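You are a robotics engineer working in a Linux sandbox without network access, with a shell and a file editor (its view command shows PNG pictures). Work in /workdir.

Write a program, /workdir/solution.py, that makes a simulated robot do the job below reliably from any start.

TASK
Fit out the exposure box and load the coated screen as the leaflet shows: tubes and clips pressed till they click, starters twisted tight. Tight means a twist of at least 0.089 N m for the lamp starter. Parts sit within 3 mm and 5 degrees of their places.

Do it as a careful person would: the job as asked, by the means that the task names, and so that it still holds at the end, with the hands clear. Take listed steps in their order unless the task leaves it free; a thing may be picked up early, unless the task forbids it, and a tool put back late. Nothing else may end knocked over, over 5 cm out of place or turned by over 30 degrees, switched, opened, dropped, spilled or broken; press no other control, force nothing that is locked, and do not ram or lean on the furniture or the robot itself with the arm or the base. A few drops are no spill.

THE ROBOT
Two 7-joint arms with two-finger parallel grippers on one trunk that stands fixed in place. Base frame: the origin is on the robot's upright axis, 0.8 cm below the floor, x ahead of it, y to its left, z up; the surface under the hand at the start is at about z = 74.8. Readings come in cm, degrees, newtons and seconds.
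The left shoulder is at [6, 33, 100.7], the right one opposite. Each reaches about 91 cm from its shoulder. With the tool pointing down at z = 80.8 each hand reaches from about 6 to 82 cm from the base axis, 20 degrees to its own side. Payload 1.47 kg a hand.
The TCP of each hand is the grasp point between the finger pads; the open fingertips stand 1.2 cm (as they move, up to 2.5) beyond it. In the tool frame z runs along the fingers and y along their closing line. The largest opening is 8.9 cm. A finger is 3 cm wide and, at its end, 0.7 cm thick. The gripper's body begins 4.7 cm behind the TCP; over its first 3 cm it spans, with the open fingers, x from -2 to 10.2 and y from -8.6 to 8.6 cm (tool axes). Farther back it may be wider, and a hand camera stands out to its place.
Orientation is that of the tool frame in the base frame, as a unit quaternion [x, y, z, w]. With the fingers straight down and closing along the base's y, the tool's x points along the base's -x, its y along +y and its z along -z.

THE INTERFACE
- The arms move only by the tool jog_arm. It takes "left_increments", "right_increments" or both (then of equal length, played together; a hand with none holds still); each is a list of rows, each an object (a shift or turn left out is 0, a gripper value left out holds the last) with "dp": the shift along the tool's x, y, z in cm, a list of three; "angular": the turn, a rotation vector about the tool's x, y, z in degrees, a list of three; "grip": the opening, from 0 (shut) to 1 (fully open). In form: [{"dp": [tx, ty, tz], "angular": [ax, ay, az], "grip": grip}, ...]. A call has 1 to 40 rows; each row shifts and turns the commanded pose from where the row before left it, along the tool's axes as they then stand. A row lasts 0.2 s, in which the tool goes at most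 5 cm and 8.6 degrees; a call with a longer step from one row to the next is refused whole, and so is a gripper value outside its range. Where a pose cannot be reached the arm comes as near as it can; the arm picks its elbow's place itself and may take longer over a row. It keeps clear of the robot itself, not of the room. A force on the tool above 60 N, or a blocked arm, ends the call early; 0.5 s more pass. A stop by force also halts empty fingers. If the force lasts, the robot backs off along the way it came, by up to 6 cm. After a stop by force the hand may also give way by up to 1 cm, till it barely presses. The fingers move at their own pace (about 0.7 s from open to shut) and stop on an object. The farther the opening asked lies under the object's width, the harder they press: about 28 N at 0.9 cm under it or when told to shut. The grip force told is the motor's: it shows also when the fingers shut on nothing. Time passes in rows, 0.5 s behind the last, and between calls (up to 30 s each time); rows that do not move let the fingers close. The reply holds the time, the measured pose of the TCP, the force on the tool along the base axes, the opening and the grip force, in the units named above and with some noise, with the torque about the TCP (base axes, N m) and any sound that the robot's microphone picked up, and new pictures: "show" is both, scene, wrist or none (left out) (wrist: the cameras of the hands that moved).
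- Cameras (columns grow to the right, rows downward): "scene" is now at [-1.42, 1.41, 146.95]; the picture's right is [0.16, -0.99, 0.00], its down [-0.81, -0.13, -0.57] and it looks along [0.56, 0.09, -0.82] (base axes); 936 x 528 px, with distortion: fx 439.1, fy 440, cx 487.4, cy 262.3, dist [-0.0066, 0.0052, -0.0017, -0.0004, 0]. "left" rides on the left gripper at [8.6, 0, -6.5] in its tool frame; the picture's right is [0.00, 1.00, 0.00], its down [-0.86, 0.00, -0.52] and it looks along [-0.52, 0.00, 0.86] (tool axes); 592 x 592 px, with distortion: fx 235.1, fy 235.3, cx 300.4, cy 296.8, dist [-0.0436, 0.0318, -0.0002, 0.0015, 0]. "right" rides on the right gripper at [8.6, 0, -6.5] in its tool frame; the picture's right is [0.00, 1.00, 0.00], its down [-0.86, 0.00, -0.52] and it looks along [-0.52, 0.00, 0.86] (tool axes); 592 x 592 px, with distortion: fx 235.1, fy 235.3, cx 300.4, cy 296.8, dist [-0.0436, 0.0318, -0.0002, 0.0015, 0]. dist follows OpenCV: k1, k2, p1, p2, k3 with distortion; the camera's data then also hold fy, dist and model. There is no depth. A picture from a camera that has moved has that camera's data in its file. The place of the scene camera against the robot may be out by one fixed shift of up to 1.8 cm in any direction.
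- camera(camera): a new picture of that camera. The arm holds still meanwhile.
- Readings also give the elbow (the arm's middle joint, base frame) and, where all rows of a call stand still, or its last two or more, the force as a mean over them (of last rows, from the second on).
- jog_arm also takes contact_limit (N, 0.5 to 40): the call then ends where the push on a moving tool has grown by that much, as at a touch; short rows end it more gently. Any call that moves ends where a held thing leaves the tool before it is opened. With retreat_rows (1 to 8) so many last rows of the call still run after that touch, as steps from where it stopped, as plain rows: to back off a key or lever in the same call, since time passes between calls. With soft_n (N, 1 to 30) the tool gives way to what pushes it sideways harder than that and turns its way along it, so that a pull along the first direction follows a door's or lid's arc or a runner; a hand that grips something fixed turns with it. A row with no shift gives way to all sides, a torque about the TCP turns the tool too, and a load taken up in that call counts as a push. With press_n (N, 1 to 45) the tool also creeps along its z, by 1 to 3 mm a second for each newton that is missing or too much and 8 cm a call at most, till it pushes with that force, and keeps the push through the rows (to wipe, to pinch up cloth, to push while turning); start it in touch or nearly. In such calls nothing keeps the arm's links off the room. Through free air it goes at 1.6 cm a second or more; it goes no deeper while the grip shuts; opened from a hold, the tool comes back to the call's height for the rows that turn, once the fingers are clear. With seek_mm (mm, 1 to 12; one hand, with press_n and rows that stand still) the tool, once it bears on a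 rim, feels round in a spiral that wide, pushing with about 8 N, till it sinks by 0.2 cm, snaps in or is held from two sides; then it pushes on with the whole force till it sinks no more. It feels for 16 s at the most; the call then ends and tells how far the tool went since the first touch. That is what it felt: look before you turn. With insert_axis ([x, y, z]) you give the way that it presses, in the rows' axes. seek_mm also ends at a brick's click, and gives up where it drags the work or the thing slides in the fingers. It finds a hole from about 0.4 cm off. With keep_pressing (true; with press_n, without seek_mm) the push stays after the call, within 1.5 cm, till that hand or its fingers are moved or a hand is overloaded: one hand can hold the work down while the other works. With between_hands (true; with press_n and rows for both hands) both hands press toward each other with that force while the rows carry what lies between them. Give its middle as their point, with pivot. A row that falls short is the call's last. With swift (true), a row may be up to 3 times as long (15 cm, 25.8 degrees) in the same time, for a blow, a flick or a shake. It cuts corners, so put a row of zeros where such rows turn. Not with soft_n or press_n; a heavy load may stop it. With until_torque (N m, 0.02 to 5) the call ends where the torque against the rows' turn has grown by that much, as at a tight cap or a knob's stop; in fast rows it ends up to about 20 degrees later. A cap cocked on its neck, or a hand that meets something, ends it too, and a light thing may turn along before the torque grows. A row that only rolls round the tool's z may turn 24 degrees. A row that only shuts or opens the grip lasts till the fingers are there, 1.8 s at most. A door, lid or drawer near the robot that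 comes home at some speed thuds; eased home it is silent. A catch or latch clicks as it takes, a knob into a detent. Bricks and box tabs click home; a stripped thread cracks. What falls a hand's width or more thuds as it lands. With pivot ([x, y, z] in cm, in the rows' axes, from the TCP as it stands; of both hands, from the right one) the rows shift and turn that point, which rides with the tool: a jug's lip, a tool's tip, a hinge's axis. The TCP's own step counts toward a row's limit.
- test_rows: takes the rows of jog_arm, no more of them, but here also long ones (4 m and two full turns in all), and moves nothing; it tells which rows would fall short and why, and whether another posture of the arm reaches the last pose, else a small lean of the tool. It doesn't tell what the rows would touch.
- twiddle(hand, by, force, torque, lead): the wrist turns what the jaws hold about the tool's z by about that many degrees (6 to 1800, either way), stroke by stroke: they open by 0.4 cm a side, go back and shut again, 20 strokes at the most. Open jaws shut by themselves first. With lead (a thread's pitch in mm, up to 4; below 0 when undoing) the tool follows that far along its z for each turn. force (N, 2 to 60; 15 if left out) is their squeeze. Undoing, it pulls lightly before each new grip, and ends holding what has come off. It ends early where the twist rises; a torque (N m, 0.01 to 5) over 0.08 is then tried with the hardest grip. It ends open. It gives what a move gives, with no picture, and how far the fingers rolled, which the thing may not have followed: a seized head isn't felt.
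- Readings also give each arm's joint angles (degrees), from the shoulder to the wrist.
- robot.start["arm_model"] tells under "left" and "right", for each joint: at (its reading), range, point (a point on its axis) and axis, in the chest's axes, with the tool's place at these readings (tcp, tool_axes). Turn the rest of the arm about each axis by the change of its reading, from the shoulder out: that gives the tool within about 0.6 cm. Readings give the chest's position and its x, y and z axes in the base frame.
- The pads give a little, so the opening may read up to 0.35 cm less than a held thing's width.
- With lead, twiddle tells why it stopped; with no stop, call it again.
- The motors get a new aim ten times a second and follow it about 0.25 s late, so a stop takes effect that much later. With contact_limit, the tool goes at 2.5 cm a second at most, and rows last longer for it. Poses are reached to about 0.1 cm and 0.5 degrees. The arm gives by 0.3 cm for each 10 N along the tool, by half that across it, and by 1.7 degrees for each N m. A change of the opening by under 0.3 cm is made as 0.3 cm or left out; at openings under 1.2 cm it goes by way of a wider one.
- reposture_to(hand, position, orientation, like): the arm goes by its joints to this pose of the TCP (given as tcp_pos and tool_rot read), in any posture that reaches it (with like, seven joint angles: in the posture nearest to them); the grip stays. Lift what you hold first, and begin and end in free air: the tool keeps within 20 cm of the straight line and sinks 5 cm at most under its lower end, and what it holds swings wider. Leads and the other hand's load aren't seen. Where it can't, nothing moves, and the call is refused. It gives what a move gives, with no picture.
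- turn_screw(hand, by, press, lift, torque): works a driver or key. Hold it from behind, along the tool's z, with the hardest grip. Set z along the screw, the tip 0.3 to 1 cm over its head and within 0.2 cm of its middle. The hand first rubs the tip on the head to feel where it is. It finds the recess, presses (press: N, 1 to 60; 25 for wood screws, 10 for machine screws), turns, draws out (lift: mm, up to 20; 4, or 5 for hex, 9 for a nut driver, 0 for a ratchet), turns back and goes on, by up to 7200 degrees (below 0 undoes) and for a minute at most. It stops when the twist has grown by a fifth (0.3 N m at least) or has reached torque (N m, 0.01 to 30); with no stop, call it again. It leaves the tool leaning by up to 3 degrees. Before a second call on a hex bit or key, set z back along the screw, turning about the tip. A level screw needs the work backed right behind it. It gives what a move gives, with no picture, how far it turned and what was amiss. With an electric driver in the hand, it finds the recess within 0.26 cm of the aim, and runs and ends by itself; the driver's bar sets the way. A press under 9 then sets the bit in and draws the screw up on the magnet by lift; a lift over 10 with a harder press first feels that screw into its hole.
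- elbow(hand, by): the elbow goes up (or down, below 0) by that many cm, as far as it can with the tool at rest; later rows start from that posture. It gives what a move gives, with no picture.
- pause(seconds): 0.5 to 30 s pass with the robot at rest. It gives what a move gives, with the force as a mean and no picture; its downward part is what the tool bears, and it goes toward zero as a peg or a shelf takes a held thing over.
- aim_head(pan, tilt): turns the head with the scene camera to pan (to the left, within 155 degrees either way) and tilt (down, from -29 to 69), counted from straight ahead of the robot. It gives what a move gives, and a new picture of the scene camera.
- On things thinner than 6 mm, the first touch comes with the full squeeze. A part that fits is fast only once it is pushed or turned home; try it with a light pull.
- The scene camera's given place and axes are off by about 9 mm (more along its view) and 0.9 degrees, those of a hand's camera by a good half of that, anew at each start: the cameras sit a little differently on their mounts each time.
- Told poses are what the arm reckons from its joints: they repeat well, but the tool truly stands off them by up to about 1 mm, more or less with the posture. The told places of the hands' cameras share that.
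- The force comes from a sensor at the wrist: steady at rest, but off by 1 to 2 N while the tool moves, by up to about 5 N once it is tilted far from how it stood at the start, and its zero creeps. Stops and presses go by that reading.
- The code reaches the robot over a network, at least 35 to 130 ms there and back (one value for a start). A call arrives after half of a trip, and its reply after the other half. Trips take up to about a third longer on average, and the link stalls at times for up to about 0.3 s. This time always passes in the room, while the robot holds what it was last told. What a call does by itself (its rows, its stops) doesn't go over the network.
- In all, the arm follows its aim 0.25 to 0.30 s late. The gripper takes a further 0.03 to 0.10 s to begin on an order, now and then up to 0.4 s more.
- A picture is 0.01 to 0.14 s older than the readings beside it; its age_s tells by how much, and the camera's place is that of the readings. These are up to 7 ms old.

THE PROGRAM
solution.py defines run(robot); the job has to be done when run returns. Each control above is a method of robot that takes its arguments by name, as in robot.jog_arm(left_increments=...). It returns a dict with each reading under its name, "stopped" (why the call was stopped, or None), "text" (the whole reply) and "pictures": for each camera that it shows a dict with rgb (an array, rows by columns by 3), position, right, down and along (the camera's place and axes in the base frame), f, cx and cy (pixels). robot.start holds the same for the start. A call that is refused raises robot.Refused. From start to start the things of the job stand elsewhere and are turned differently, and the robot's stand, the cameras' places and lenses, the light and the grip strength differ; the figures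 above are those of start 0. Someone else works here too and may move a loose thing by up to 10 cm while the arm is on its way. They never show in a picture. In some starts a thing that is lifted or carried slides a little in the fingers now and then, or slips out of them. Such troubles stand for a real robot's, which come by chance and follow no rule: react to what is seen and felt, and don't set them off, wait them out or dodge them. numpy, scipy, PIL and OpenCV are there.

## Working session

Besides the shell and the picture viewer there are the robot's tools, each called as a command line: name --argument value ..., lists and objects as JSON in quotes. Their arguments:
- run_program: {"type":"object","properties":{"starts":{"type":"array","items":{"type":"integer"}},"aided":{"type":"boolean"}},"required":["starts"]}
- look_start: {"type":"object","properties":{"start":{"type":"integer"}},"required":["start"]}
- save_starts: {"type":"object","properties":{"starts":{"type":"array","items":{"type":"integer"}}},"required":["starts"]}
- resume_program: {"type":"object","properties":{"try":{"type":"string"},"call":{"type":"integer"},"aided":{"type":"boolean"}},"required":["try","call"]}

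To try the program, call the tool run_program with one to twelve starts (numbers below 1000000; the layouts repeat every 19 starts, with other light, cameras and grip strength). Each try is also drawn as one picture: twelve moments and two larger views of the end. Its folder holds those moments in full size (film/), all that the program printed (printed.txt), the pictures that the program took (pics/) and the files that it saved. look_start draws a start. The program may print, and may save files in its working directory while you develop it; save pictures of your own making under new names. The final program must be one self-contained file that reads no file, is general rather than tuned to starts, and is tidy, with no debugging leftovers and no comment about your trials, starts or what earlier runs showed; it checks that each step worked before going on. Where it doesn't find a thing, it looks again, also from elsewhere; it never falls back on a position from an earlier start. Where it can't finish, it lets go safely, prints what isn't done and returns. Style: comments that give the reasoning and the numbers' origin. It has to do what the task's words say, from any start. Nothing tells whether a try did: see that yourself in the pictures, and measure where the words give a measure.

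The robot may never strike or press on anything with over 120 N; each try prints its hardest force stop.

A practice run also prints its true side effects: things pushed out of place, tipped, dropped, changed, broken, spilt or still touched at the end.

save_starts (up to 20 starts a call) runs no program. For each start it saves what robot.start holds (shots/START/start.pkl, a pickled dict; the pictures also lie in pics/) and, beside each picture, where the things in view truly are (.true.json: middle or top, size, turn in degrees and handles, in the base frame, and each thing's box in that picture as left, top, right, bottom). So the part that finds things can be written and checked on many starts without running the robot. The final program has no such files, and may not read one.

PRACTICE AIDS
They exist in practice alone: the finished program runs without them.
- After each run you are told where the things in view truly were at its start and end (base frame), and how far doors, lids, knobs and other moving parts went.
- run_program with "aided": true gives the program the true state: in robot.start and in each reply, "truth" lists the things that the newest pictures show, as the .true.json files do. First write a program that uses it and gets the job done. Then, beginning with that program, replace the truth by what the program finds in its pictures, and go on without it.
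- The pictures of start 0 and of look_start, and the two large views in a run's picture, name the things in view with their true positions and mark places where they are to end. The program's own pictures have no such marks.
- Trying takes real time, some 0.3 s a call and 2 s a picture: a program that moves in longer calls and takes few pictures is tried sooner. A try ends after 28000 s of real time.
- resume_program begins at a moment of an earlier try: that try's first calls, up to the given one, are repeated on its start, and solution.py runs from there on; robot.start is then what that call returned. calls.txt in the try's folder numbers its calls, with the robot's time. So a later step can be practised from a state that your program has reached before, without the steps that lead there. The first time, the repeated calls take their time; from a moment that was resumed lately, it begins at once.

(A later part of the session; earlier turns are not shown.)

```bash
cd /workdir && cat dev/p1_geom.py dev/p2_models.py
```

```text
import collections
import contextlib
import copy
import functools
import itertools
import re

import cv2
import numpy as np
from scipy.spatial.transform import Rotation

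UP = np.array([0.0, 0.0, 1.0])
LEVEL = 1 - UP  # times a vector: its level part


# ---------------------------------------------------------------- geometry

def vec(*values):
    return np.array(values, float)


def norm(v):
    return float(np.linalg.norm(v))


def unit(v):
    v = np.asarray(v, float)
    return v / np.maximum(np.linalg.norm(v, axis=-1, keepdims=True), 1e-12)


def wrap(degrees, period=360.0):
    return (degrees + period / 2) % period - period / 2


def heading(v):
    return float(np.degrees(np.arctan2(v[1], v[0])))


def turn(rotvec):
    """Rotation matrix of a rotation vector in degrees."""
    return cv2.Rodrigues(np.radians(np.asarray(rotvec, float)))[0]


def turn_of(R):
    return Rotation.from_matrix(R).as_rotvec(degrees=True)


def angle_between(a, b):
    return float(np.degrees(np.arccos(np.clip(np.dot(unit(a), unit(b)), -1, 1))))


def swing(a, b):
    """The least turn that takes direction a to direction b."""
    return unit(np.cross(a, b)) * angle_between(a, b)


class Pose:
    """A rigid frame; pose @ pose chains frames, pose(points) maps points out of it."""

    def __init__(self, p=(0, 0, 0), R=None):
        self.p = np.array(p, float)
        self.R = np.eye(3) if R is None else np.array(R, float)

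    def __matmul__(self, other):
        return Pose(self(other.p), self.R @ other.R)

    def __call__(self, points):
        return np.asarray(points, float) @ self.R.T + self.p

    def inv(self):
        return Pose(-self.R.T @ self.p, self.R.T)

    def local(self, points):
        return (np.asarray(points, float) - self.p) @ self.R

    def moved(self, shift):
        return Pose(self.p + shift, self.R)

    def nudged(self, step, pivot=None):
        """Shifted by step[:3] and turned by step[3:] about the pivot or its own origin, in outer axes."""
        pivot, R = self.p if pivot is None else pivot, turn(step[3:])
        return Pose(pivot + R @ (self.p - pivot) + step[:3], R @ self.R)

    def step_to(self, other):
        return np.r_[other.p - self.p, turn_of(other.R @ self.R.T)]

    @property
    def yaw(self):
        return heading(self.R[:, 0])

    @property
    def axis(self):
        return self.R[:, 2]


def flat(p=(0, 0, 0), yaw=0.0):
    return Pose(p, turn([0, 0, yaw]))


def lying(p=(0, 0, 0)):
    """The frame of a round thing on its side: its z along x, its x down."""
    return Pose(p, turn([0, 90, 0]))


def aimed(p, yaw, lean=(0, 0)):
    """Tool pose, fingers down, with its camera facing `yaw`, leant about its level x and y axes.

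    A positive lean about y brings the camera's side of the hand up."""
    return Pose(p, turn([0, 0, yaw]) @ turn([lean[0], lean[1], 0]) @ np.diag([-1.0, 1.0, -1.0]))


def yaw_and_lean(pose):
    """The inverse of aimed()."""
    lean = swing(-UP, pose.axis)
    yaw = heading(turn(-lean) @ -pose.R[:, 0])
    return yaw, (turn([0, 0, -yaw]) @ lean)[:2]


class Block:
    """A cuboid along the axes of its thing."""

    def __init__(self, paint, x, y, z):
        span = np.sort(np.array([x, y, z], float), axis=1)
        self.paint, self.middle, self.half = paint, span.mean(1), (span[:, 1] - span[:, 0]) / 2

    def hit(self, origin, rays):
        inverse = 1 / np.where(np.abs(rays) < 1e-9, 1e-9, rays)
        mid, reach = (self.middle - origin) * inverse, self.half * np.abs(inverse)
        near, far = (mid - reach).max(1), (mid + reach).min(1)
        return np.where((near < far) & (near > 0), near, np.inf)

    def distance(self, points):
        q = np.abs(points - self.middle) - self.half
        return np.linalg.norm(np.maximum(q, 0), axis=-1) + np.minimum(q.max(-1), 0)

    def cloud(self):
        """Points all through it, the closer together the smaller it is."""
        steps = [np.linspace(-h, h, 2 * int(np.sqrt(h) + 0.6) + 1) for h in self.half]
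        return np.array(list(itertools.product(*steps))) + self.middle

    def edges(self, eye, spacing):
        """Points and directions along the edges that have a face toward the eye."""
        points, tangents, side = [np.zeros((0, 3))], [np.zeros((0, 3))], eye - self.middle
        for a, b, c in ((0, 1, 2), (1, 2, 0), (2, 0, 1)):
            length = self.half[a] - 0.15  # corners are rounded, so stay off them
            if length < 0.1:
                continue
            n = min(int(2 * length / spacing) + 1, 40)
            for sb, sc in itertools.product((-1, 1), repeat=2):
                if sb * side[b] > self.half[b] or sc * side[c] > self.half[c]:
                    p = np.empty((n, 3))
                    p[:, a] = (2 * np.arange(n) + 1 - n) / n * length
                    p[:, b], p[:, c] = sb * self.half[b], sc * self.half[c]
                    points.append(p + self.middle)
                    tangents.append(np.tile(np.eye(3)[a], (n, 1)))
        return np.vstack(points), np.vstack(tangents)


class Drum:
    """A cylinder along the z of its thing; with a bore, a ring."""

    def __init__(self, paint, radius, z, at=(0, 0), bore=0.0):
        self.paint, self.radius, self.bore = paint, radius, bore
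        self.middle, self.half = vec(*at, (z[0] + z[1]) / 2), vec(radius, radius, abs(z[1] - z[0]) / 2)

    def hit(self, origin, rays):
        o = origin - self.middle
        a = np.maximum((rays[:, :2] ** 2).sum(1), 1e-12)
        mid = -(rays[:, :2] @ o[:2]) / a
        miss = o[:2] @ o[:2] - a * mid ** 2
        inverse = 1 / np.where(np.abs(rays[:, 2]) < 1e-9, 1e-9, rays[:, 2])
        chord = np.sqrt(np.maximum(self.radius ** 2 - miss, 0) / a)
        near = np.maximum(mid - chord, -o[2] * inverse - self.half[2] * np.abs(inverse))
        far = np.minimum(mid + chord, -o[2] * inverse + self.half[2] * np.abs(inverse))
        if self.bore:
            chord = np.sqrt(np.maximum(self.bore ** 2 - miss, 0) / a)
            near = np.where(np.abs(near - mid) < chord, mid + chord, near)
        return np.where((near < far) & (near > 0), near, np.inf)

    def distance(self, points):
        p = points - self.middle
        radial = np.hypot(p[..., 0], p[..., 1])
        side = np.maximum(radial - self.radius, self.bore - radial) if self.bore else radial - self.radius
        cap = np.abs(p[..., 2]) - self.half[2]
        return np.hypot(np.maximum(side, 0), np.maximum(cap, 0)) + np.minimum(np.maximum(side, cap), 0)

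    def cloud(self):
        ring = [vec(0, 0, 0)] + [flat(yaw=yaw)([self.radius, 0, 0]) for yaw in range(0, 360, 45)]
        heights = np.linspace(-self.half[2], self.half[2], 2 * int(np.sqrt(self.half[2]) + 0.7) + 1)
        return np.array([p + z * UP for p in ring for z in heights]) + self.middle

    def edges(self, eye, spacing):
        """Points and directions along the rims and the two lines where the side turns away."""
        n = int(np.clip(2 * np.pi * self.radius / spacing, 16, 48))
        angles = np.arange(n) * 2 * np.pi / n
        radial = np.c_[np.cos(angles), np.sin(angles), np.zeros(n)]
        points, tangents = [], []
        for radius, end in itertools.product({self.radius, self.bore} - {0.0}, (-1, 1)):
            points.append(radial * radius + end * self.half[2] * UP)
            tangents.append(np.cross(UP, radial))
        side = (eye - self.middle)[:2]
        if norm(side) > self.radius:
            n = min(int(2 * self.half[2] / spacing) + 1, 40)
            heights = (2 * np.arange(n) + 1 - n) / n * self.half[2]
            for sign in (-1, 1):
                a = np.arctan2(side[1], side[0]) + sign * np.arccos(self.radius / norm(side))
                points.append(self.radius * vec(np.cos(a), np.sin(a), 0) + heights[:, None] * UP)
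                tangents.append(np.tile(UP, (n, 1)))
        return np.vstack(points) + self.middle, np.vstack(tangents)


class Thing:
    """Solids that move together."""

    def __init__(self, solids, pose, kind=None):
        self.solids, self.pose, self.kind = solids, pose, kind
        self.ends_known = self.upside_down = False  # a starter's ends look alike; only its socket tells
        self.weight = self.tip = 0.0  # what the hand bears of it (N), and the degrees by which it is carried tipped up
        low = np.min([s.middle - s.half for s in solids], 0)
        high = np.max([s.middle + s.half for s in solids], 0)
        self.hull = Block(None, *zip(low, high))

    def cloud(self):
        return np.vstack([s.cloud() for s in self.solids])

    def at(self, pose):
        twin = copy.copy(self)
        twin.pose = pose
        return twin

    def levelled(self, pose):
        """The nearest pose in which it would rest on a level surface."""
        rest = min(self.kind.rests, key=lambda r: abs(r.axis[2] - pose.axis[2]))
        axis = unit(pose.axis * LEVEL) * rest.axis[0] + UP * rest.axis[2]
        return pose.nudged(np.r_[0, 0, 0, swing(pose.axis, axis)], pose(self.hull.middle))

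    def distance(self, points, beyond=3.0):
        """Signed distance of points; farther than `beyond`, that to the bounding block."""
        local = self.pose.local(points)
        result = self.hull.distance(local)
        near = result < beyond
        if near.any():
            local = local[near]
            result[near] = np.min([s.distance(local) for s in self.solids], 0)
        return result


def cast(things, origin, rays):
    """For each ray: the distance to the first solid, its paint and the index of its thing."""
    depth, paint, owner = np.full(len(rays), np.inf), np.zeros(len(rays), int), np.full(len(rays), -1)
    for k, thing in enumerate(things):
        o, d = thing.pose.local(origin), rays @ thing.pose.R
        inside = thing.hull.distance(o) <= 0
        some = np.arange(len(rays)) if inside else np.flatnonzero(thing.hull.hit(o, d) < depth)
        if len(some):
            for solid in thing.solids:
                if solid.paint != CLEAR:
                    t = solid.hit(o, d[some])
                    first = t < depth[some]
                    depth[some[first]], paint[some[first]], owner[some[first]] = t[first], solid.paint, k
    return depth, paint, owner


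# ---------------------------------------------------------------- the parts
# All sizes are in cm, as measured on the parts with the hands' cameras and fingers.

# Paints, the more telling ones last. HIDES only covers things and CLEAR is seen through.
# SHINY may look lighter or darker than what is behind it.
CLEAR, HIDES, UNKNOWN, PLAIN, WOOD, WHITE, SHINY, STEEL, BLACK, LILAC, BLUE, GREEN, YELLOW = range(-2, 11)
BOARD = 0.6  # the parts are laid out on boards this thick, or beside them on the bench
SIDES = (-1, 1)
END_FOR_END = Pose(R=turn([180, 0, 0]))
CAMERA = vec(8.6, 0, -6.5)  # a hand's camera in the tool frame


def both(half, middle=0.0):
    return middle - half, middle + half


def frame(paint, outer, inner, z):
    """Four bars round an opening; outer and inner are half sizes."""
    return [bar for k in SIDES for bar in (Block(paint, both(outer[0]), (k * inner[1], k * outer[1]), z),
                                           Block(paint, (k * inner[0], k * outer[0]), both(inner[1]), z))]


def tip_length(width):
    """How far the fingertips stand beyond the TCP: they swing on links of 5.5 cm."""
    return float(np.sqrt(5.5 ** 2 - (width / 2 - 0.9) ** 2) - 3.0)


def gripper(width, pads=HIDES):
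    """The gripper's parts in the tool frame."""
    tip = tip_length(width)
    solids = [Block(HIDES, both(2.2), both(5.2), (-16, -5.0))]
    for side in SIDES:
        for paint, half, y, z in ((pads, 1.5, (0.04, 0.78), (-3.8, -0.12)), (HIDES, 1.3, (0.7, 1.3), (-3.9, -0.8)),
                                  (HIDES, 1.55, (0.2, 1.6), (-5.0, -3.7)), (HIDES, 1.6, (0.2, 2.1), (-7.5, -3.9)),
                                  (HIDES, 0.8, (1.0, 4.15), (-9.5, -4.4))):
            solids.append(Block(paint, both(half), side * (width / 2 + vec(*y)), tip + vec(*z)))
    return solids


@functools.lru_cache(None)
def hand_cloud(width):
    """Points all over the hand: the gripper, its camera and stalk, its motor and the wrist."""
    return Thing(gripper(width) + [
        Block(HIDES, (6.0, 10.6), both(2.3), (-9.0, -4.7)), Block(HIDES, (2.0, 10.6), both(1.0), (-17.0, -9.0)),
        Block(HIDES, (-5.5, 3.8), both(5.2), (-18.0, -8.0)), Drum(HIDES, 5.5, (-32.0, -18.0))], Pose()).cloud


@functools.lru_cache(None)
def jaw_cloud(width):
    """Points all through the gap between the pads, where nothing but the part itself may be pinched."""
    return Block(HIDES, both(1.6), both(2), tip_length(width) + vec(-2.5, -0.3)).cloud() * [1, width / 4 + 0.15, 1]


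class Hold:
    """A way to hold a part: the tool's pose in the part's frame, and the width between the pads."""

    def __init__(self, tool, width, cost):
        self.tool, self.width, self.cost = tool, width, cost


def pinch(point, width, yaw=0.0, lean=0.0, cost=0.0, level=Pose()):
    """The hold whose fingers reach down to `point`, which is given in the frame `level`.

    Leaning fingers pinch nearer to their low corner, which covers more of the part."""
    R = aimed(point, yaw, (0, lean)).R
    off = -np.clip(lean / 25, -0.8, 0.8)
    tip = vec(*point) + UP * (1.5 - abs(off)) * np.sin(np.radians(abs(lean)))
    return Hold(level @ Pose(tip - R @ vec(off, 0, tip_length(width)), R), width, cost)


class Kind:
    """A sort of thing.

    rests: its poses on a level surface. period: the turn about its z after which it looks the
    same (0 if it is round). cell: the grid it is searched on, about half its smallest plain
    feature. seats: where it belongs, in the frame of its base. lead: how far above its seat it
    first comes between its guides. sought: shapes for the search to look for instead of its outline."""

    def __init__(self, name, solids, period, cell, rests=(Pose(),), base=None, seats=(), lead=0.0, holds=(),
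                 sought=()):
        self.name, self.solids, self.period, self.cell, self.rests = name, solids, period, cell, rests
        self.base, self.seats, self.lead, self.holds = base, seats, lead, holds
        self.sought = [[solid] for solid in sought] or [solids]
        self.size = self.at(Pose()).hull.half.max()  # half its length

    def at(self, pose):
        return Thing(self.solids, pose, self)

    def twins(self, pose, either_end=False):
        """The poses in which it looks just as in this one."""
        if not self.period and abs(pose.axis[2]) < 0.99:  # a round thing's x is counted from straight down
            pose = pose @ flat(yaw=heading(-UP @ pose.R))
        ends = [pose, pose @ END_FOR_END] if either_end else [pose]
        return [end @ flat(yaw=yaw) for end in ends for yaw in range(0, 360, self.period or 15)]


# The box's frame: on the bench under its middle, x toward the end with the sockets.
LANES = (-6.2, 0.0, 6.2)
STUDS = [(j * 11.0, k * 13.1) for j in SIDES for k in SIDES]
BOX = Kind("exposure box", [
    Block(PLAIN, both(15.8), both(11.0), (0, 1.6)),
    *frame(BLUE, (17.5, 14.0), (17.0, 12.2), (0, 6.7)), *frame(BLUE, (17.0, 12.2), (15.8, 11.0), (1.6, 6.15)),
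    *(Drum(WHITE, 0.33, (6.7, 7.8), stud) for stud in STUDS),
    *(Drum(BLACK, 1.44, (1.6, 2.6), (12.2, y)) for y in LANES),
    *(Block(HIDES, both(0.4, x), both(1.1, y), (1.6, top))
      for y in LANES for x, top in ((8.2, 4.2), (-14.2, 4.2), (5.0, 3.1), (-11.0, 3.1)))], 360, 1.0)

# An A3 sheet that leans back and faces the reader within 45 degrees; a thing to keep clear of.
LEAFLET = Kind("leaflet", [Block(WHITE, (0, 30.5), both(21.0), (-0.3, 0))], 90, 1.0,
               rests=[Pose([0, 0, 0.3], turn([0, -60, 0]))])

TUBE = Kind("lamp tube", [Drum(LILAC, 0.78, both(9.6)), Drum(PLAIN, 0.7, both(10.6))], 0, 0.5,
            rests=[lying([0, 0, 1.3])], base=BOX, seats=[lying([-3.0, y, 3.1]) for y in LANES], lead=1.9,
            holds=[pinch((0, 0, low), 1.6, 0, lean, cost, lying().inv())
                   for low, cost in ((-0.9, 0), (-0.5, 1)) for lean in (0, 15, 30)])

# A starter's z points from its foot to its top. It goes into its socket held from above.
STARTER = Kind("lamp starter", [Drum(SHINY, 1.07, both(1.68)), Drum(SHINY, 0.95, both(1.8))], 0, 0.35,
               sought=[Drum(WHITE, 1.07, both(1.8))], rests=[flat([0, 0, 1.8]), lying([0, 0, 1.07])],
               base=BOX, seats=[flat([12.2, y, 3.9]) for y in LANES], lead=0.5,
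               holds=[pinch((0, 0, 0.2), 2.1, 0, lean) for lean in (0, 12, 24, 33)])
# One that lies is taken across its foot half, which leaves the top half free for the other hand.
CROSSWISE = pinch((-1.5, 0, -0.8), 2.1, level=lying().inv())
# Where that hold has no room, it is first fetched out: by its sides or its ends, with the hand off to one side.
FETCHING = [pinch(flat(yaw=yaw)([k * off, 0, -0.85]), width, yaw, k * lean, off + yaw / 180, lying().inv())
            for width, yaw in ((2.1, 0), (3.6, 90)) for k in SIDES
            for off, lean in ((0.2, 0), (1.1, 0), (0.4, 15), (1.7, 15), (0.4, 30), (1.2, 30))]

PANE = Kind("acrylic pane", [
    Block(PLAIN, both(16.8), both(12.0), (0, 0.5)), Block(BLACK, both(9.77), both(1.9), (0.5, 0.52)),
    *(Block(BLACK, both(2.45), both(0.6, k * 10.6), (0.5, 3.1)) for k in SIDES),
    *(Block(BLACK, j * vec(*x), k * vec(*y), (0.5, 0.85)) for j in SIDES for k in SIDES
      for x, y in (((15.15, 15.65), (6.0, 8.15)), ((13.5, 15.15), (7.65, 8.15))))], 180, 0.6,
    base=BOX, seats=[flat([0, 0, 6.2])], lead=0.8,
    holds=[pinch((0, 10.6, 0.65), 1.2, yaw, lean) for yaw in (0, 180) for lean in (0, 15, 30)])
HINGE = vec(0, -12.0, 1.3)  # a little above the edge far from the held tab, so that this draws back from the box's wall


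def tipped(degrees, slide=0.0):
    """The pane tipped up like a lid. To save reach, its far edge may slide after the hand, in cm a degree."""
    return Pose().nudged(vec(0, slide * max(degrees - 10, 0), 0, degrees, 0, 0), HINGE)


SCREEN = Kind("coated screen", [Block(GREEN, both(12.5), both(5.0), (0, 0.1)),
                                *frame(WOOD, (15.0, 7.5), (12.5, 5.0), (0, 2.2))], 180, 0.8,
              base=PANE, seats=[flat([0, 0, 0.5])], lead=0.6,
              holds=[pinch((x, y, 0.5), 2.5, along + back, lean, cost)
                     for x, y, along, cost in ((0, 6.25, 0, 0), (7, 6.25, 0, 1.5), (-7, 6.25, 0, 1.5),
                                               (13.75, 0, 90, 0.5), (13.75, 2.2, 90, 1), (13.75, -2.2, 90, 1))
                     for back in (0, 180) for lean in (0, 15, 30, 42)])

PAD = Kind("pressure pad", [
    Block(BLACK, both(12.25), both(4.75), (0, 2.65)), Block(WOOD, both(12.25), both(4.75), (2.65, 3.0)),
    Block(WOOD, both(2.5), both(0.8), (3.0, 5.6)),
    *(Drum(BLACK, 2.72, (3.0, 3.3), (k * 8.0, 0), bore=2.33) for k in SIDES)], 180, 0.4,
    base=SCREEN, seats=[flat([0, 0, 0.17])], lead=2.1,
    holds=[pinch((0, 0, 3.5), width, yaw, lean, cost)
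           for width, yaw, cost in ((1.6, 0, 0), (5.0, 90, 1)) for lean in (0, 15, 28, 40, 52)])

CLIP = Kind("pane clip", [Drum(YELLOW, 1.6, (0, 0.3)), Drum(YELLOW, 0.88, (0.3, 1.9))], 0, 0.4,
            base=BOX, seats=[flat([*stud, 6.72]) for stud in STUDS], lead=1.1,
            holds=[pinch((0, 0, 0.5), 1.8, 0, lean) for lean in (0, 12, 24, 36, -12, -24)])

WEIGHT = Kind("steel weight", [Drum(STEEL, 2.2, (0, 3.7)), Drum(SHINY, 2.17, (3.7, 3.8)), Drum(STEEL, 0.6, (3.8, 5.0)),
                               Drum(SHINY, 1.2, (5.05, 6.0)), Drum(SHINY, 1.0, (6.0, 6.2))], 0, 0.45,
              # It is about as grey as the bench; what stands out is light tops over a dark side.
              sought=[Drum(STEEL, 2.5, (0, 1.0)), Drum(WHITE, 2.2, (3.7, 3.8)), Drum(WHITE, 1.15, (6.15, 6.25))],
              rests=[Pose(), lying([-3.1, 0, 2.2])], base=PAD, seats=[flat([k * 8.0, 0, 3.0]) for k in SIDES], lead=0.35,
              # By its knob; if it has fallen over, by its body, with a lean that turns the other way as it is righted.
              holds=[pinch((0, 0, 4.25), 2.4, 0, lean) for lean in (0, 12, 24, 36, -12)]
              + [pinch((0, 0, 0.8), 4.4, 0, lean, 1) for lean in (-30, -45, -58, 30, 45, 58)])

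ORDER = (TUBE, STARTER, PANE, CLIP, SCREEN, PAD, WEIGHT)  # the steps of the leaflet

# The two cradles and the piece of board under a tube that waits, in a level frame at the tube's middle.
RACK = [Block(CLEAR, both(9.0), both(3.0), (-1.9, -1.3)),
        *(Block(CLEAR, both(0.7, k * 7.3), both(1.4), (-1.3, 0.0)) for k in SIDES)]
# The robot's own trunk and shoulders, which a carried part must not sweep into.
TRUNK = [Drum(CLEAR, 16.0, (0, 150)), Block(CLEAR, (-5, 14), both(42), (84, 112))]
```

```bash
cd /workdir && cat dev/p3_vision.py
```

```text
# ---------------------------------------------------------------- seeing

MOUNT_SIGMA = vec(0.4, 0.4, 0.4, 0.6, 0.6, 0.6)  # how far a hand's camera may sit off, in cm and degrees


class View:
    """One picture, with the camera's place and how much each pixel looks like each paint."""

    def __init__(self, picture, mount=None, hand=None):
        axes = np.array([picture["right"], picture["down"], picture["along"]], float).T
        self.told = Pose(picture["position"], Rotation.from_matrix(axes).as_matrix())
        self.focal = vec(picture["f"], picture.get("fy", picture["f"]))
        self.centre = vec(picture["cx"], picture["cy"])
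        self.dist = np.array(picture.get("dist", np.zeros(5)), float)
        self.size = vec(*picture["rgb"].shape[1::-1])
        self.mount = mount or Mount()
        self.hand = hand or []  # the gripper's own parts, which hide what is behind them
        self.soft = cv2.GaussianBlur(picture["rgb"].astype(np.float32), (0, 0), 0.7)
        # Logarithms of colour ratios do not change with the light's strength. The bench is
        # grey, so its median takes out the colour cast. The 4 keeps noise in the dark small.
        r, g, b = np.moveaxis(np.log(self.soft + 4), 2, 0)
        light, red, blue = np.log(self.soft.mean(2) + 4), r - g, b - g
        grey = (light > 4.1) & (light < 5.4) & (np.abs(red) < 0.16) & (np.abs(blue + 0.1) < 0.18)
        for _ in range(2):
            if grey.sum() > 500:
                light, red, blue = (m - np.median(m[grey]) for m in (light, red, blue))
                grey &= (np.abs(red) < 0.06) & (np.abs(blue) < 0.08)
        self.tones = np.dstack([light, red, blue])

    def likeness(self, paint, pixels):
        """A measure that rises by about 1 from the usual surroundings into this paint."""
        light, red, blue = cv2.split(sample(self.tones, pixels))
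        if paint == YELLOW:
            return np.clip((-blue - 0.3) / 0.6, 0, 1.5)
        if paint == GREEN:
            return np.clip(-red / 0.7, -0.3, 1)
        if paint == BLUE:
            return np.clip((blue - red) / 0.5, 0, 1)
        if paint == LILAC:
            return np.clip((blue + 0.5 * red) / 0.3, -0.5, 1.2)
        if paint == BLACK:
            return -light / 0.8
        if paint == STEEL:
            return (np.minimum(blue - red, 0.1) - 0.6 * light) / 0.5
        if paint == WHITE:
            return (1.5 * np.minimum(blue - red, 0.0) + light) / 0.5
        return np.clip((red - blue) / 0.4, 0, 2)

    @property
    def pose(self):
        return self.told @ self.mount.error

    def project(self, points, pose=None):
        q = (pose or self.pose).local(points)
        depth = np.maximum(q[..., 2], 0.1)
        x, y = np.clip(q[..., 0] / depth, -2, 2), np.clip(q[..., 1] / depth, -2, 2)
        k1, k2, p1, p2, k3 = self.dist
        r2 = x * x + y * y
        k = 1 + r2 * (k1 + r2 * (k2 + r2 * k3))
        return np.stack([x * k + 2 * p1 * x * y + p2 * (r2 + 2 * x * x),
                         y * k + 2 * p2 * x * y + p1 * (r2 + 2 * y * y)], -1) * self.focal + self.centre

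    def rays(self, pixels):
        spot = ((np.asarray(pixels, float) - self.centre) / self.focal).reshape(-1, 1, 2)
        spot = cv2.undistortPointsIter(spot, np.eye(3), self.dist, None, None, (3, 20, 1e-7)).reshape(-1, 2)
        return unit(np.c_[spot, np.ones(len(spot))]) @ self.pose.R.T

    def depths(self, things):
        """How far every eighth pixel sees before one of the things, or the hand, is in the way."""
        grid = np.mgrid[4:self.size[0]:8, 4:self.size[1]:8].T
        depth = cast([*self.hand, *things], self.pose.p, self.rays(grid))[0].reshape(grid.shape[:2])
        return cv2.erode(np.minimum(depth, 1e3).astype(np.float32), np.ones((2, 2)))

    def shows(self, pixels, border=4):
        return ((pixels > border) & (pixels < self.size - 1 - border)).all(-1)

    def sees(self, point, things):
        """Whether a point is well inside the picture, with none of the things in front of it."""
        way = point - self.pose.p
        hidden = cast([*self.hand, *things], self.pose.p, unit(way)[None])[0][0] < norm(way)
        return self.shows(self.project(point), 15) and not hidden


class Mount:
    """How a camera truly sits against its told place, in the camera's own axes."""

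    def __init__(self):
        self.error = Pose()


def sample(image, pixels):
    """Values of an image at an (n, m, 2) array of pixel places."""
    return cv2.remap(image, pixels.astype(np.float32), None, cv2.INTER_LINEAR, borderMode=cv2.BORDER_REPLICATE)


def borders(thing, eye, grain, scene):
    """Points on the thing's edges where the paint changes, for an eye that resolves `grain` radians.

    Returns the points, their tangents, the way out of the more telling paint, and that paint."""
    spacing = 4 * grain * norm(thing.pose.p - eye)
    local, tangent = (np.vstack(a) for a in zip(*(
        s.edges(thing.pose.local(eye), spacing) for s in thing.solids if s.paint > PLAIN)))
    points, tangent = thing.pose(local), tangent @ thing.pose.R.T
    rays = unit(points - eye)
    across = unit(np.cross(rays, tangent))
    far, paint, _ = cast(scene, eye, np.vstack([rays, rays - 1.3 * grain * across, rays + 1.3 * grain * across]))
    _, one, other = paint.reshape(3, -1)
    keep = (far[:len(rays)] > np.linalg.norm(points - eye, axis=1) - 0.06) & (one != other)
    keep &= (np.minimum(one, other) >= UNKNOWN) & (np.maximum(one, other) > PLAIN)
    return [a[keep] for a in (points, tangent, across * np.sign(one - other)[:, None], np.maximum(one, other))]


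def outline(thing, view, others):
    """The borders in a view: points in the thing's frame, their outward normals in the picture, paints."""
    points, tangent, out, paint = borders(thing, view.pose.p, 1 / view.focal[0], {thing, *others, *view.hand})
    here = view.project(points)
    along = unit(view.project(points + 0.02 * tangent) - here)
    normal = np.c_[-along[:, 1], along[:, 0]]
    normal *= np.sign((normal * (view.project(points + 0.02 * out) - here)).sum(1))[:, None]
    shown = view.shows(here)
    return thing.pose.local(points[shown]), normal[shown], paint[shown]


def find_edges(view, pixels, normal, paint, reach):
    """Along each normal: how far off the edge lies (pixels), and how clear it is (0 to 1).

    The paint's likeness picks the edge. The step in plain colour then fixes it to a fraction
    of a pixel, since ratios lean toward the darker side."""
    steps = np.arange(-reach - 3, reach + 3.01, 0.5)
    line = pixels[:, None] + steps[:, None] * normal[:, None]
    along = np.c_[-normal[:, 1], normal[:, 0]][:, None]
    fall = np.zeros((len(pixels), len(steps) - 12))
    for p in np.unique(paint):
        for look in (WHITE, STEEL) if p == SHINY else (p,):
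            profile = sum(view.likeness(look, (line + k * along)[paint == p]) for k in (-1, 0, 1)) / 3
            fall[paint == p] = np.maximum(fall[paint == p], profile[:, 3:-9] - profile[:, 9:-3])
    best = np.argmax(np.minimum(fall, 0.8 + 0.1 * fall) * np.exp(-0.5 * (steps[6:-6] / reach) ** 2), 1)
    rows = np.arange(len(best))
    clear = np.clip((fall[rows, best] - 0.08) / 0.25, 0, 1)
    colour = sum(sample(view.soft, line + k * along) for k in (-0.8, 0, 0.8))
    near = colour[rows[:, None], best[:, None] + np.arange(13)]
    step = unit(near[:, 10] - near[:, 2])
    slope = ((near[:, 2:] - near[:, :-2]) * step[:, None]).sum(2)
    top = 2 + np.argmax(slope[:, 2:-2], 1)
    a, b, c = (slope[rows, top + k] for k in (-2, 0, 2))
    fine = np.clip((a - c) / np.minimum(2 * (a - 2 * b + c), -1e-6), -0.5, 0.5)
    return steps[best + 1 + top] + fine, clear


def fit(thing, views, others, sigma, reaches=(6, 3, 2, 2), about=None, riders=(), mount=None):
    """Move the thing, and its riders with it, till the outline lies on the pictures' edges.

    sigma tells how far it may be off: shifts (cm) and turns (degrees), in the frame `about` if one is
    given. With `mount`, that camera's error is solved for as well, from the thing and the finger pads.
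    Returns the thing's new pose and the share of its outline that was found there."""
    about = about or Pose(thing.pose.p)
    basis = np.kron(np.eye(2), about.R) * np.asarray(sigma, float)
    others = [t for t in others if t is not thing and t not in riders]
    first_error = mount.error if mount else None
    x = np.zeros(12 if mount else 6)
    pose, share = thing.pose, 0.0

    def poses(x):
        return thing.pose.nudged(basis @ x[:6], about.p), first_error.nudged(MOUNT_SIGMA * x[6:]) if mount else None

    def misses(x):
        moved, error = poses(x)
        return np.concatenate([((v.project(points if fixed else moved(points), v.told @ error if v.mount is mount else None)
                                 - edge) * normal).sum(1) for v, fixed, points, normal, edge, _ in found])

    for reach in reaches:
        group = [t.at(pose @ thing.pose.inv() @ t.pose) for t in (thing, *riders)]
        found, worth = [], []
        for view in views:
            for seen in group + (view.hand if view.mount is mount else []):
                fixed = seen not in group
                local, normal, paint = outline(seen, view, [] if fixed else others + group)
                if len(local):
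                    points = seen.pose(local)
                    pixels = view.project(points)
                    off, clear = find_edges(view, pixels, normal, paint, reach)
                    found.append((view, fixed, points if fixed else pose.local(points), normal,
                                  pixels + off[:, None] * normal, clear))
                    # Points of one outline share their errors, so each counts less the more there are.
                    worth.append(clear * (4 / len(views) if fixed else 2) / np.sqrt(len(clear)))
        if sum(len(f[2]) for f in found) < 8:
            return pose, 0.0
        clear = np.concatenate([f[5] for f in found])
        miss = misses(x)
        slopes = np.array([misses(x + 1e-3 * e) - miss for e in np.eye(len(x))]).T / 1e-3
        step = np.zeros(len(x))
        for scale in (0.7, 0.5, 0.35, 0.25, 0.25):  # false edges lose their weight bit by bit
            weight = np.concatenate(worth) / (1 + ((miss + slopes @ step) / (scale * reach)) ** 2) ** 2
            step = -np.linalg.solve(slopes.T @ (slopes * weight[:, None]) + np.eye(len(x)),
                                    slopes.T @ (weight * miss) + x)
        x += step
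        share = float(np.mean(clear * (np.abs(miss + slopes @ step) < 1.0)))
        pose, error = poses(x)
        if mount:
            mount.error = error
    return pose, share


def fit_in_hand(part, tool, view, others, suspect):
    """The pose of a held part, from the camera of the hand that holds it.

    Mostly it sits as it was taken, which is known better than one picture can tell. But held off
    its middle it sags, by up to 6 degrees in a weak grip, and it can slide or turn between the pads.
    Edges behind it can feign that, so it is looked into only where there is cause to suspect it."""
    pinched = tool @ Pose([0, 0, 1.5])
    sag = np.cross(UP, part.pose.p - pinched.p) / 10  # a unit vector at a lever of 10 cm
    slack = np.r_[0, 0, 0, np.abs(sag @ tool.R)]
    pose, share = fit(part, [view], others, slack + (0.08, 0.04, 0.05, 0.5, 1.0, 0.3), (8, 4, 3, 2), pinched)
    local, normal, _ = outline(part.at(pose), view, others)
    best, lead = pose if share > SURE else part.pose, 0.03
    steps = [np.r_[0, 0, 0, degrees * sag] for degrees in (-4, -2, 2, 4, 6, 8) if norm(sag) > 0.3 and share < 0.75]
    if suspect or share < SURE / 2:
        steps += [np.r_[ahead * tool.R[:, 0] - down * UP, 0, 0, 0] for ahead in (-0.6, 0, 0.6) for down in (0, 0.6)]
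        steps += [np.r_[0, 0, 0, degrees * tool.R[:, 1]] for degrees in (-8, -4, 4, 8)]
    for step in steps if len(local) else ():
        other, better = fit(part.at(pose.nudged(step, pinched.p)), [view], others,
                            slack + (0.3, 0.04, 0.2, 0.5, 2.0, 0.3), (8, 4, 3, 2), pinched)
        # Of the points that tell the two poses apart, a third more must speak for the new one.
        apart = np.abs(((view.project(other(local)) - view.project(pose(local))) * normal).sum(1)) > 1.5
        gain = better - share - apart.mean() / 3
        if gain > lead and apart.sum() > 4:
            best, lead = other, gain
    return best


def level_maps(views, depths, paints, grid, z):
    """For each paint, a map of the level plane at height z: its mean likeness over the views.

    Also tells how many views see each place."""
    points = np.dstack([grid, np.full(grid.shape[:2], z)])
    total, count = {paint: 0.0 for paint in paints}, 0.0
    for view, depth in zip(views, depths):
        pixels = view.project(points)
        limit = cv2.remap(depth, (pixels / 8 - 0.5).astype(np.float32), None, cv2.INTER_NEAREST)
        seen = view.shows(pixels) & (np.linalg.norm(points - view.pose.p, axis=2) < limit)
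        count = count + seen
        for paint in paints:
            total[paint] = total[paint] + seen * view.likeness(paint, pixels)
    return {paint: (total[paint] / np.where(count, count, np.nan)).astype(np.float32) for paint in paints}, count


def suggest(kind, rest, views, known, ground, area, number):
    """The poses in an area at which such a thing stands out most, resting so on a ground at that height.

    Pairs of probes straddle its outline as seen from above, each at the height of its own edge.
    They are slid over the level maps at every yaw."""
    cell, depths = kind.cell, [view.depths(known) for view in views]
    grid = np.stack(np.meshgrid(*(np.arange(*span, cell) for span in area), indexing="ij"), -1)
    nx, ny = grid.shape[:2]
    toppled = kind is WEIGHT and rest.axis[2] < 0.9
    shapes = [Thing(solids, rest) for solids in ([kind.solids[:3:2]] if toppled else kind.sought)]
    points, _, out, paint = map(np.concatenate, zip(*(borders(s, 400 * UP, cell / 1600, [s]) for s in shapes)))
    some = np.concatenate([np.random.default_rng(0).choice(np.flatnonzero(paint == p), min(n, 40), replace=False)
                           for p, n in zip(*np.unique(paint, return_counts=True))])
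    points, out, paint = points[some], out[some], paint[some]
    level = np.round(points[:, 2] / cell).astype(int)
    radius = np.hypot(points[:, 0], points[:, 1]).max()
    rim = int(radius / cell) + 4
    maps = {}
    for k in set(level):
        means, count = level_maps(views, depths, set(paint[level == k]), grid, ground + k * cell)
        maps.update({(p, k): np.pad(mean, rim, constant_values=np.nan) for p, mean in means.items()})
    period = kind.period or (0 if rest.axis[2] > 0.9 else 360 if toppled else 180)
    best, best_yaw = np.zeros((2, nx, ny), np.float32)
    for yaw in np.arange(-period / 2, period / 2 + 0.1, np.degrees(cell / radius)):
        score = np.zeros((nx, ny), np.float32)
        inner, outer = (np.round(flat(yaw=yaw)(points + gap * cell * out)[:, :2] / cell).astype(int) + rim
                        for gap in (-0.7, 1.2))
        for p, k, (a, b), (c, d) in zip(paint, level, inner, outer):
            rise = maps[p, k][a:a + nx, b:b + ny] - maps[p, k][c:c + nx, d:d + ny]
            score += np.fmax(rise / (np.abs(rise) + 0.25), -0.2)  # no pair may outvote the rest
        best_yaw[score > best] = yaw
        best = np.maximum(best, score)
    best *= count / (count + 2)  # what few views see is more often chance
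    found = []
    while len(found) < number and best.max() > 0:
        a, b = np.unravel_index(np.argmax(best), best.shape)
        found.append(flat([*grid[a, b], ground], best_yaw[a, b]) @ rest)
        best[max(a - 3, 0):a + 4, max(b - 3, 0):b + 4] = 0
    return found
```

```bash
cd /workdir && cat dev/p4_arm.py
```

```text
# ---------------------------------------------------------------- the arms

FULL_OPENING = 8.9
STILL = {"dp": [0, 0, 0]}
STIFFNESS = vec(90, 90, 40)  # N per cm: the arm's 67 across and 33 along, and some more to keep it calm
ROW_SHIFT, ROW_TURN = 4.0, 8.0  # a little under a row's limits of 5 cm and 8.6 degrees


class Trouble(Exception):
    """A step did not work out; `place` tells where to look, if not where work was last done."""

    def __init__(self, what, place=None):
        super().__init__(what)
        self.place = place


class Arm:
    """One arm: its kinematics, its latest readings and its moves."""

    def __init__(self, robot, side):
        self.robot, self.side = robot, side
        model, start = robot.start["arm_model"][side], robot.start
        chest = Pose(start["chest position"], np.array(start["chest axes"], float).T)
        self.points, self.axes = chest(model["point"]), unit(model["axis"]) @ chest.R.T
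        self.zero, self.limits = vec(*model["at"]), np.array(model["range"], float)
        self.tool = chest @ Pose(model["tcp"], np.array(model["tool_axes"], float).T)
        self.shoulder = self.points[0]
        self.sign = 1 if side == "left" else -1  # the arms mirror each other
        self.mount = Mount()
        self.part = self.hold = self.grasp = None  # what it holds, how, and that part's pose in the tool frame
        self.unloaded = np.zeros((2, 3))
        self.clicked = False
        self.read(start)

    def read(self, reply):
        side = self.side
        self.pose = Pose(reply[side + "_tcp_pos"], Rotation.from_quat(reply[side + "_tool_rot"]).as_matrix())
        self.wrench = np.array([reply[side + "_force"], reply[side + "_moment"]], float)
        self.push, self.moment = self.wrench - self.unloaded @ self.pose.R.T
        self.width, self.joints = reply[side + "_grip_width"], vec(*reply[side + "_joint angles"])
        self.clicked |= bool(re.search("heard.*(snap|click)", reply["text"]))
        if self.part:
            self.part.pose = self.pose @ self.grasp
        return reply

    # -- kinematics, for many postures at once

    def chain(self, joints):
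        """The joints' points and axes and the tool's place and axes."""
        n = len(joints)
        R, shift = np.tile(np.eye(3), (n, 1, 1)), np.zeros((n, 3))
        points, axes = np.empty((n, 7, 3)), np.empty((n, 7, 3))
        for j, angle in enumerate(np.radians(joints - self.zero).T):
            points[:, j], axes[:, j] = R @ self.points[j] + shift, R @ self.axes[j]
            K = np.cross(np.eye(3), self.axes[j])
            R = R @ (np.eye(3) + np.sin(angle)[:, None, None] * K + (1 - np.cos(angle))[:, None, None] * (K @ K))
            shift = points[:, j] - R @ self.points[j]
        return points, axes, R @ self.tool.p + shift, R @ self.tool.R

    def bearings(self, poses):
        """The camera's yaw counted from the arm's outward direction, 0 to 360 degrees.

        The last joint is at its stop near 0 and 360, so no move may cross there."""
        out, R = np.array([p.p - self.shoulder for p in poses]), np.array([p.R for p in poses])
        yaw = np.arctan2(-R[:, 1, 0] - R[:, 0, 1], R[:, 1, 1] - R[:, 0, 0])
        return np.degrees(yaw - np.arctan2(out[:, 1], out[:, 0])) % 360

    def polar(self, radius, azimuth, z, bearing=180.0, *lean):
        """A tool pose told from the shoulder."""
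        p = flat(self.shoulder, azimuth)([radius, 0, 0])
        return aimed([p[0], p[1], z], azimuth + bearing, lean or (0, 0))

    def solve(self, poses):
        """Elbow-up joint angles for each pose, and how many degrees each has to spare."""
        goal, wanted = np.array([p.p for p in poses]), np.array([p.R for p in poses])
        joints = np.tile(vec(0, 15, 0, 95, 0, 75, 0), (len(poses), 1))
        out, bearing = goal - 20 * wanted[:, :, 2] - self.shoulder, self.bearings(poses)
        joints[:, 0] = -self.sign * np.degrees(np.arctan2(out[:, 1], out[:, 0]))
        joints[:, 6] = self.sign * (bearing - 180)
        free = [0, 1, 3, 4, 5, 6]  # the third joint stays at 0, which keeps the elbow up
        for _ in range(14):
            points, axes, p, R = self.chain(joints)
            spin = 0.5 * np.cross(R, wanted, axis=1).sum(2)
            miss = np.c_[goal - p, 30 * spin]  # a radian counts as 30 cm
            J = np.concatenate([np.cross(axes, p[:, None] - points), 30 * axes], 2)[:, free]
            step = np.degrees(np.linalg.solve(J @ J.transpose(0, 2, 1) + 0.5 * np.eye(6), J @ miss[..., None])[..., 0])
            joints[:, free] += step / np.maximum(np.abs(step).max(1, keepdims=True) / 25, 1)
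        spare = np.minimum(joints - self.limits[:, 0], self.limits[:, 1] - joints).min(1) - 12
        # The elbow is straight at 23 degrees and the wrist at 0; both are kept well bent.
        spare = np.min([spare, joints[:, 3] - 42, joints[:, 5] - 18, 158 - np.abs(bearing - 180)], 0)
        return joints, np.where(np.linalg.norm(miss, axis=1) < 0.2, spare, -90.0)

    # -- moves

    def rows(self, poses, shift=ROW_SHIFT, turning=ROW_TURN):
        """Rows that lead from where the tool is through the poses."""
        rows, last = [], self.pose
        for pose in poses:
            way, spin = pose.p - last.p, turn_of(last.R.T @ pose.R)
            n = int(max(norm(way) / shift, norm(spin) / turning)) + 1
            for k in range(n):
                axes = last.R @ turn(spin * k / n)
                rows.append({"dp": (way @ axes / n).tolist(), "angular": (spin / n).tolist()})
            last = pose
        return rows

    def jog(self, rows, **options):
        for k in range(0, len(rows), 40):
            reply = self.read(self.robot.jog_arm(**{self.side + "_increments": rows[k:k + 40]}, **options))
            if self.part and self.width < self.hold.width - 0.7:
                part = self.let_go()
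                raise Trouble(f"the {part.kind.name} slipped out of the fingers", part.pose.p)
            if reply["stopped"]:
                break
        return reply

    def go(self, *poses, shift=ROW_SHIFT, turning=ROW_TURN, opening=None, **options):
        rows = self.rows(poses, shift, turning)
        if opening is not None:
            rows[len(rows) // 2]["grip"] = min(opening / FULL_OPENING, 1.0)
        return self.jog(rows, **options)

    def grip(self, opening):
        return self.jog([{"grip": float(np.clip(opening / FULL_OPENING, 0, 1))}])

    def lever(self):
        """How far from its middle the part is held."""
        return norm(self.hold.tool([0, 0, 1.5]) - self.part.hull.middle)

    def let_go(self):
        """Forget the held part, and return it."""
        part, self.part = self.part, None
        return part

    def reposture(self, pose):
        """Go there by the joints, ending with the elbow up."""
        self.read(self.robot.reposture_to(hand=self.side, position=pose.p.tolist(),
                                          orientation=Rotation.from_matrix(pose.R).as_quat().tolist(),
                                          like=self.solve([pose])[0][0].tolist()))

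    def raise_elbow(self):
        """Left to itself the elbow wanders down to the side over many moves, till the arm locks."""
        now, best = self.chain(np.vstack([self.joints, self.solve([self.pose])[0]]))[0][:, 3, 2]
        if now < best - 1.2:
            self.read(self.robot.elbow(hand=self.side, by=20))

    def route(self, start, goal, tuck):
        """Poses that swing round the shoulder from start to goal.

        The turning is done no farther out than `tuck`, and never across the wrist's stop. A hand that
        leant out to reach far leans less as it comes in, or its wrist would lock straight."""
        marks = [vec(norm((p.p - self.shoulder)[:2]), heading(p.p - self.shoulder), p.p[2], bearing, *yaw_and_lean(p)[1])
                 for p, bearing in zip((start, goal), self.bearings([start, goal]))]
        marks[1:1] = [mark * min(tuck / mark[0], 1) ** vec(1, 0, 0, 0, 2, 2) for mark in marks]
        poses = [self.polar(*marks[0])]
        for one, other in zip(marks, marks[1:]):
            change = other - one
            way = norm([change[0], max(one[0], other[0]) * np.radians(change[1]), change[2]])
            n = int(np.ceil(1.1 * max(way / ROW_SHIFT, norm([change[1] + change[3], *change[4:]]) / ROW_TURN)))
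            poses += [self.polar(*(one + change * (k + 1) / n)) for k in range(n)]
        return poses

    def nudge(self, shift, spin=(0, 0, 0)):
        """One small step in base axes, and two still rows for a steady force reading."""
        R = self.pose.R
        return self.jog([{"dp": (vec(*shift) @ R).tolist(), "angular": (vec(*spin) @ R).tolist()}, STILL, STILL])

    def settle(self, pose):
        """Take out what the joints' play has left of a move to this pose."""
        for _ in range(3):
            miss = self.pose.step_to(pose)
            if norm(miss[:3]) < 0.04 and norm(miss[3:]) < 0.25:
                break
            self.go(pose, shift=0.5, turning=2.0)

    def tare(self):
        """Count forces from now. The sensor's errors turn with the tool, so they are kept in its axes."""
        self.jog([STILL] * 3)
        self.unloaded = self.wrench @ self.pose.R
        self.push, self.moment = np.zeros((2, 3))

    def bear(self, rise, sinking=0.0):
        """One step up or down in touch, giving way to any force from the side.

        Under load the arm springs outward by 0.42 of what it gives upward, and would drag the part
        along. That is made up for, but for so much of the step as the part is `sinking` by."""
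        outward = unit((self.pose.p - self.shoulder) * LEVEL)
        self.nudge(self.push * LEVEL / STIFFNESS + 0.42 * (rise + sinking) * outward + rise * UP)

    def press(self, goal, force):
        """Sink toward a pose, and up to 1 cm past it, till the push is `force` or something clicks.

        In free air each step is steered back onto the line. Returns how far above the goal it ended."""
        sank = 0.0
        for _ in range(40):
            miss = self.pose.step_to(goal)
            if self.push[2] > force or self.clicked or miss[2] > 1.0:
                break
            if norm(self.push) < 1.2:
                self.nudge([*miss[:2], -0.2], miss[3:])
            else:
                self.bear(-0.13, sank)
                sank = np.clip(self.pose.step_to(goal)[2] - miss[2], 0, 0.2)
        return self.pose.p[2] - goal.p[2]

    def relax(self):
        """Take the push off, or the hand would jump when the fingers open."""
        for _ in range(5):
            if self.push[2] < 4 and norm(self.push[:2]) < 2:
                break
            self.bear((self.push[2] - 2.5) / STIFFNESS[2])

    def look(self):
        """A picture at rest; the still row makes it come with the pose that belongs to it."""
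        picture = self.jog([STILL], show="wrist")["pictures"][self.side]
        pads = BLACK if self.width > 8 else HIDES  # wide open they show sharply; beside a part they shade it
        return View(picture, self.mount, [Thing(gripper(self.width, pads), self.pose)])
```

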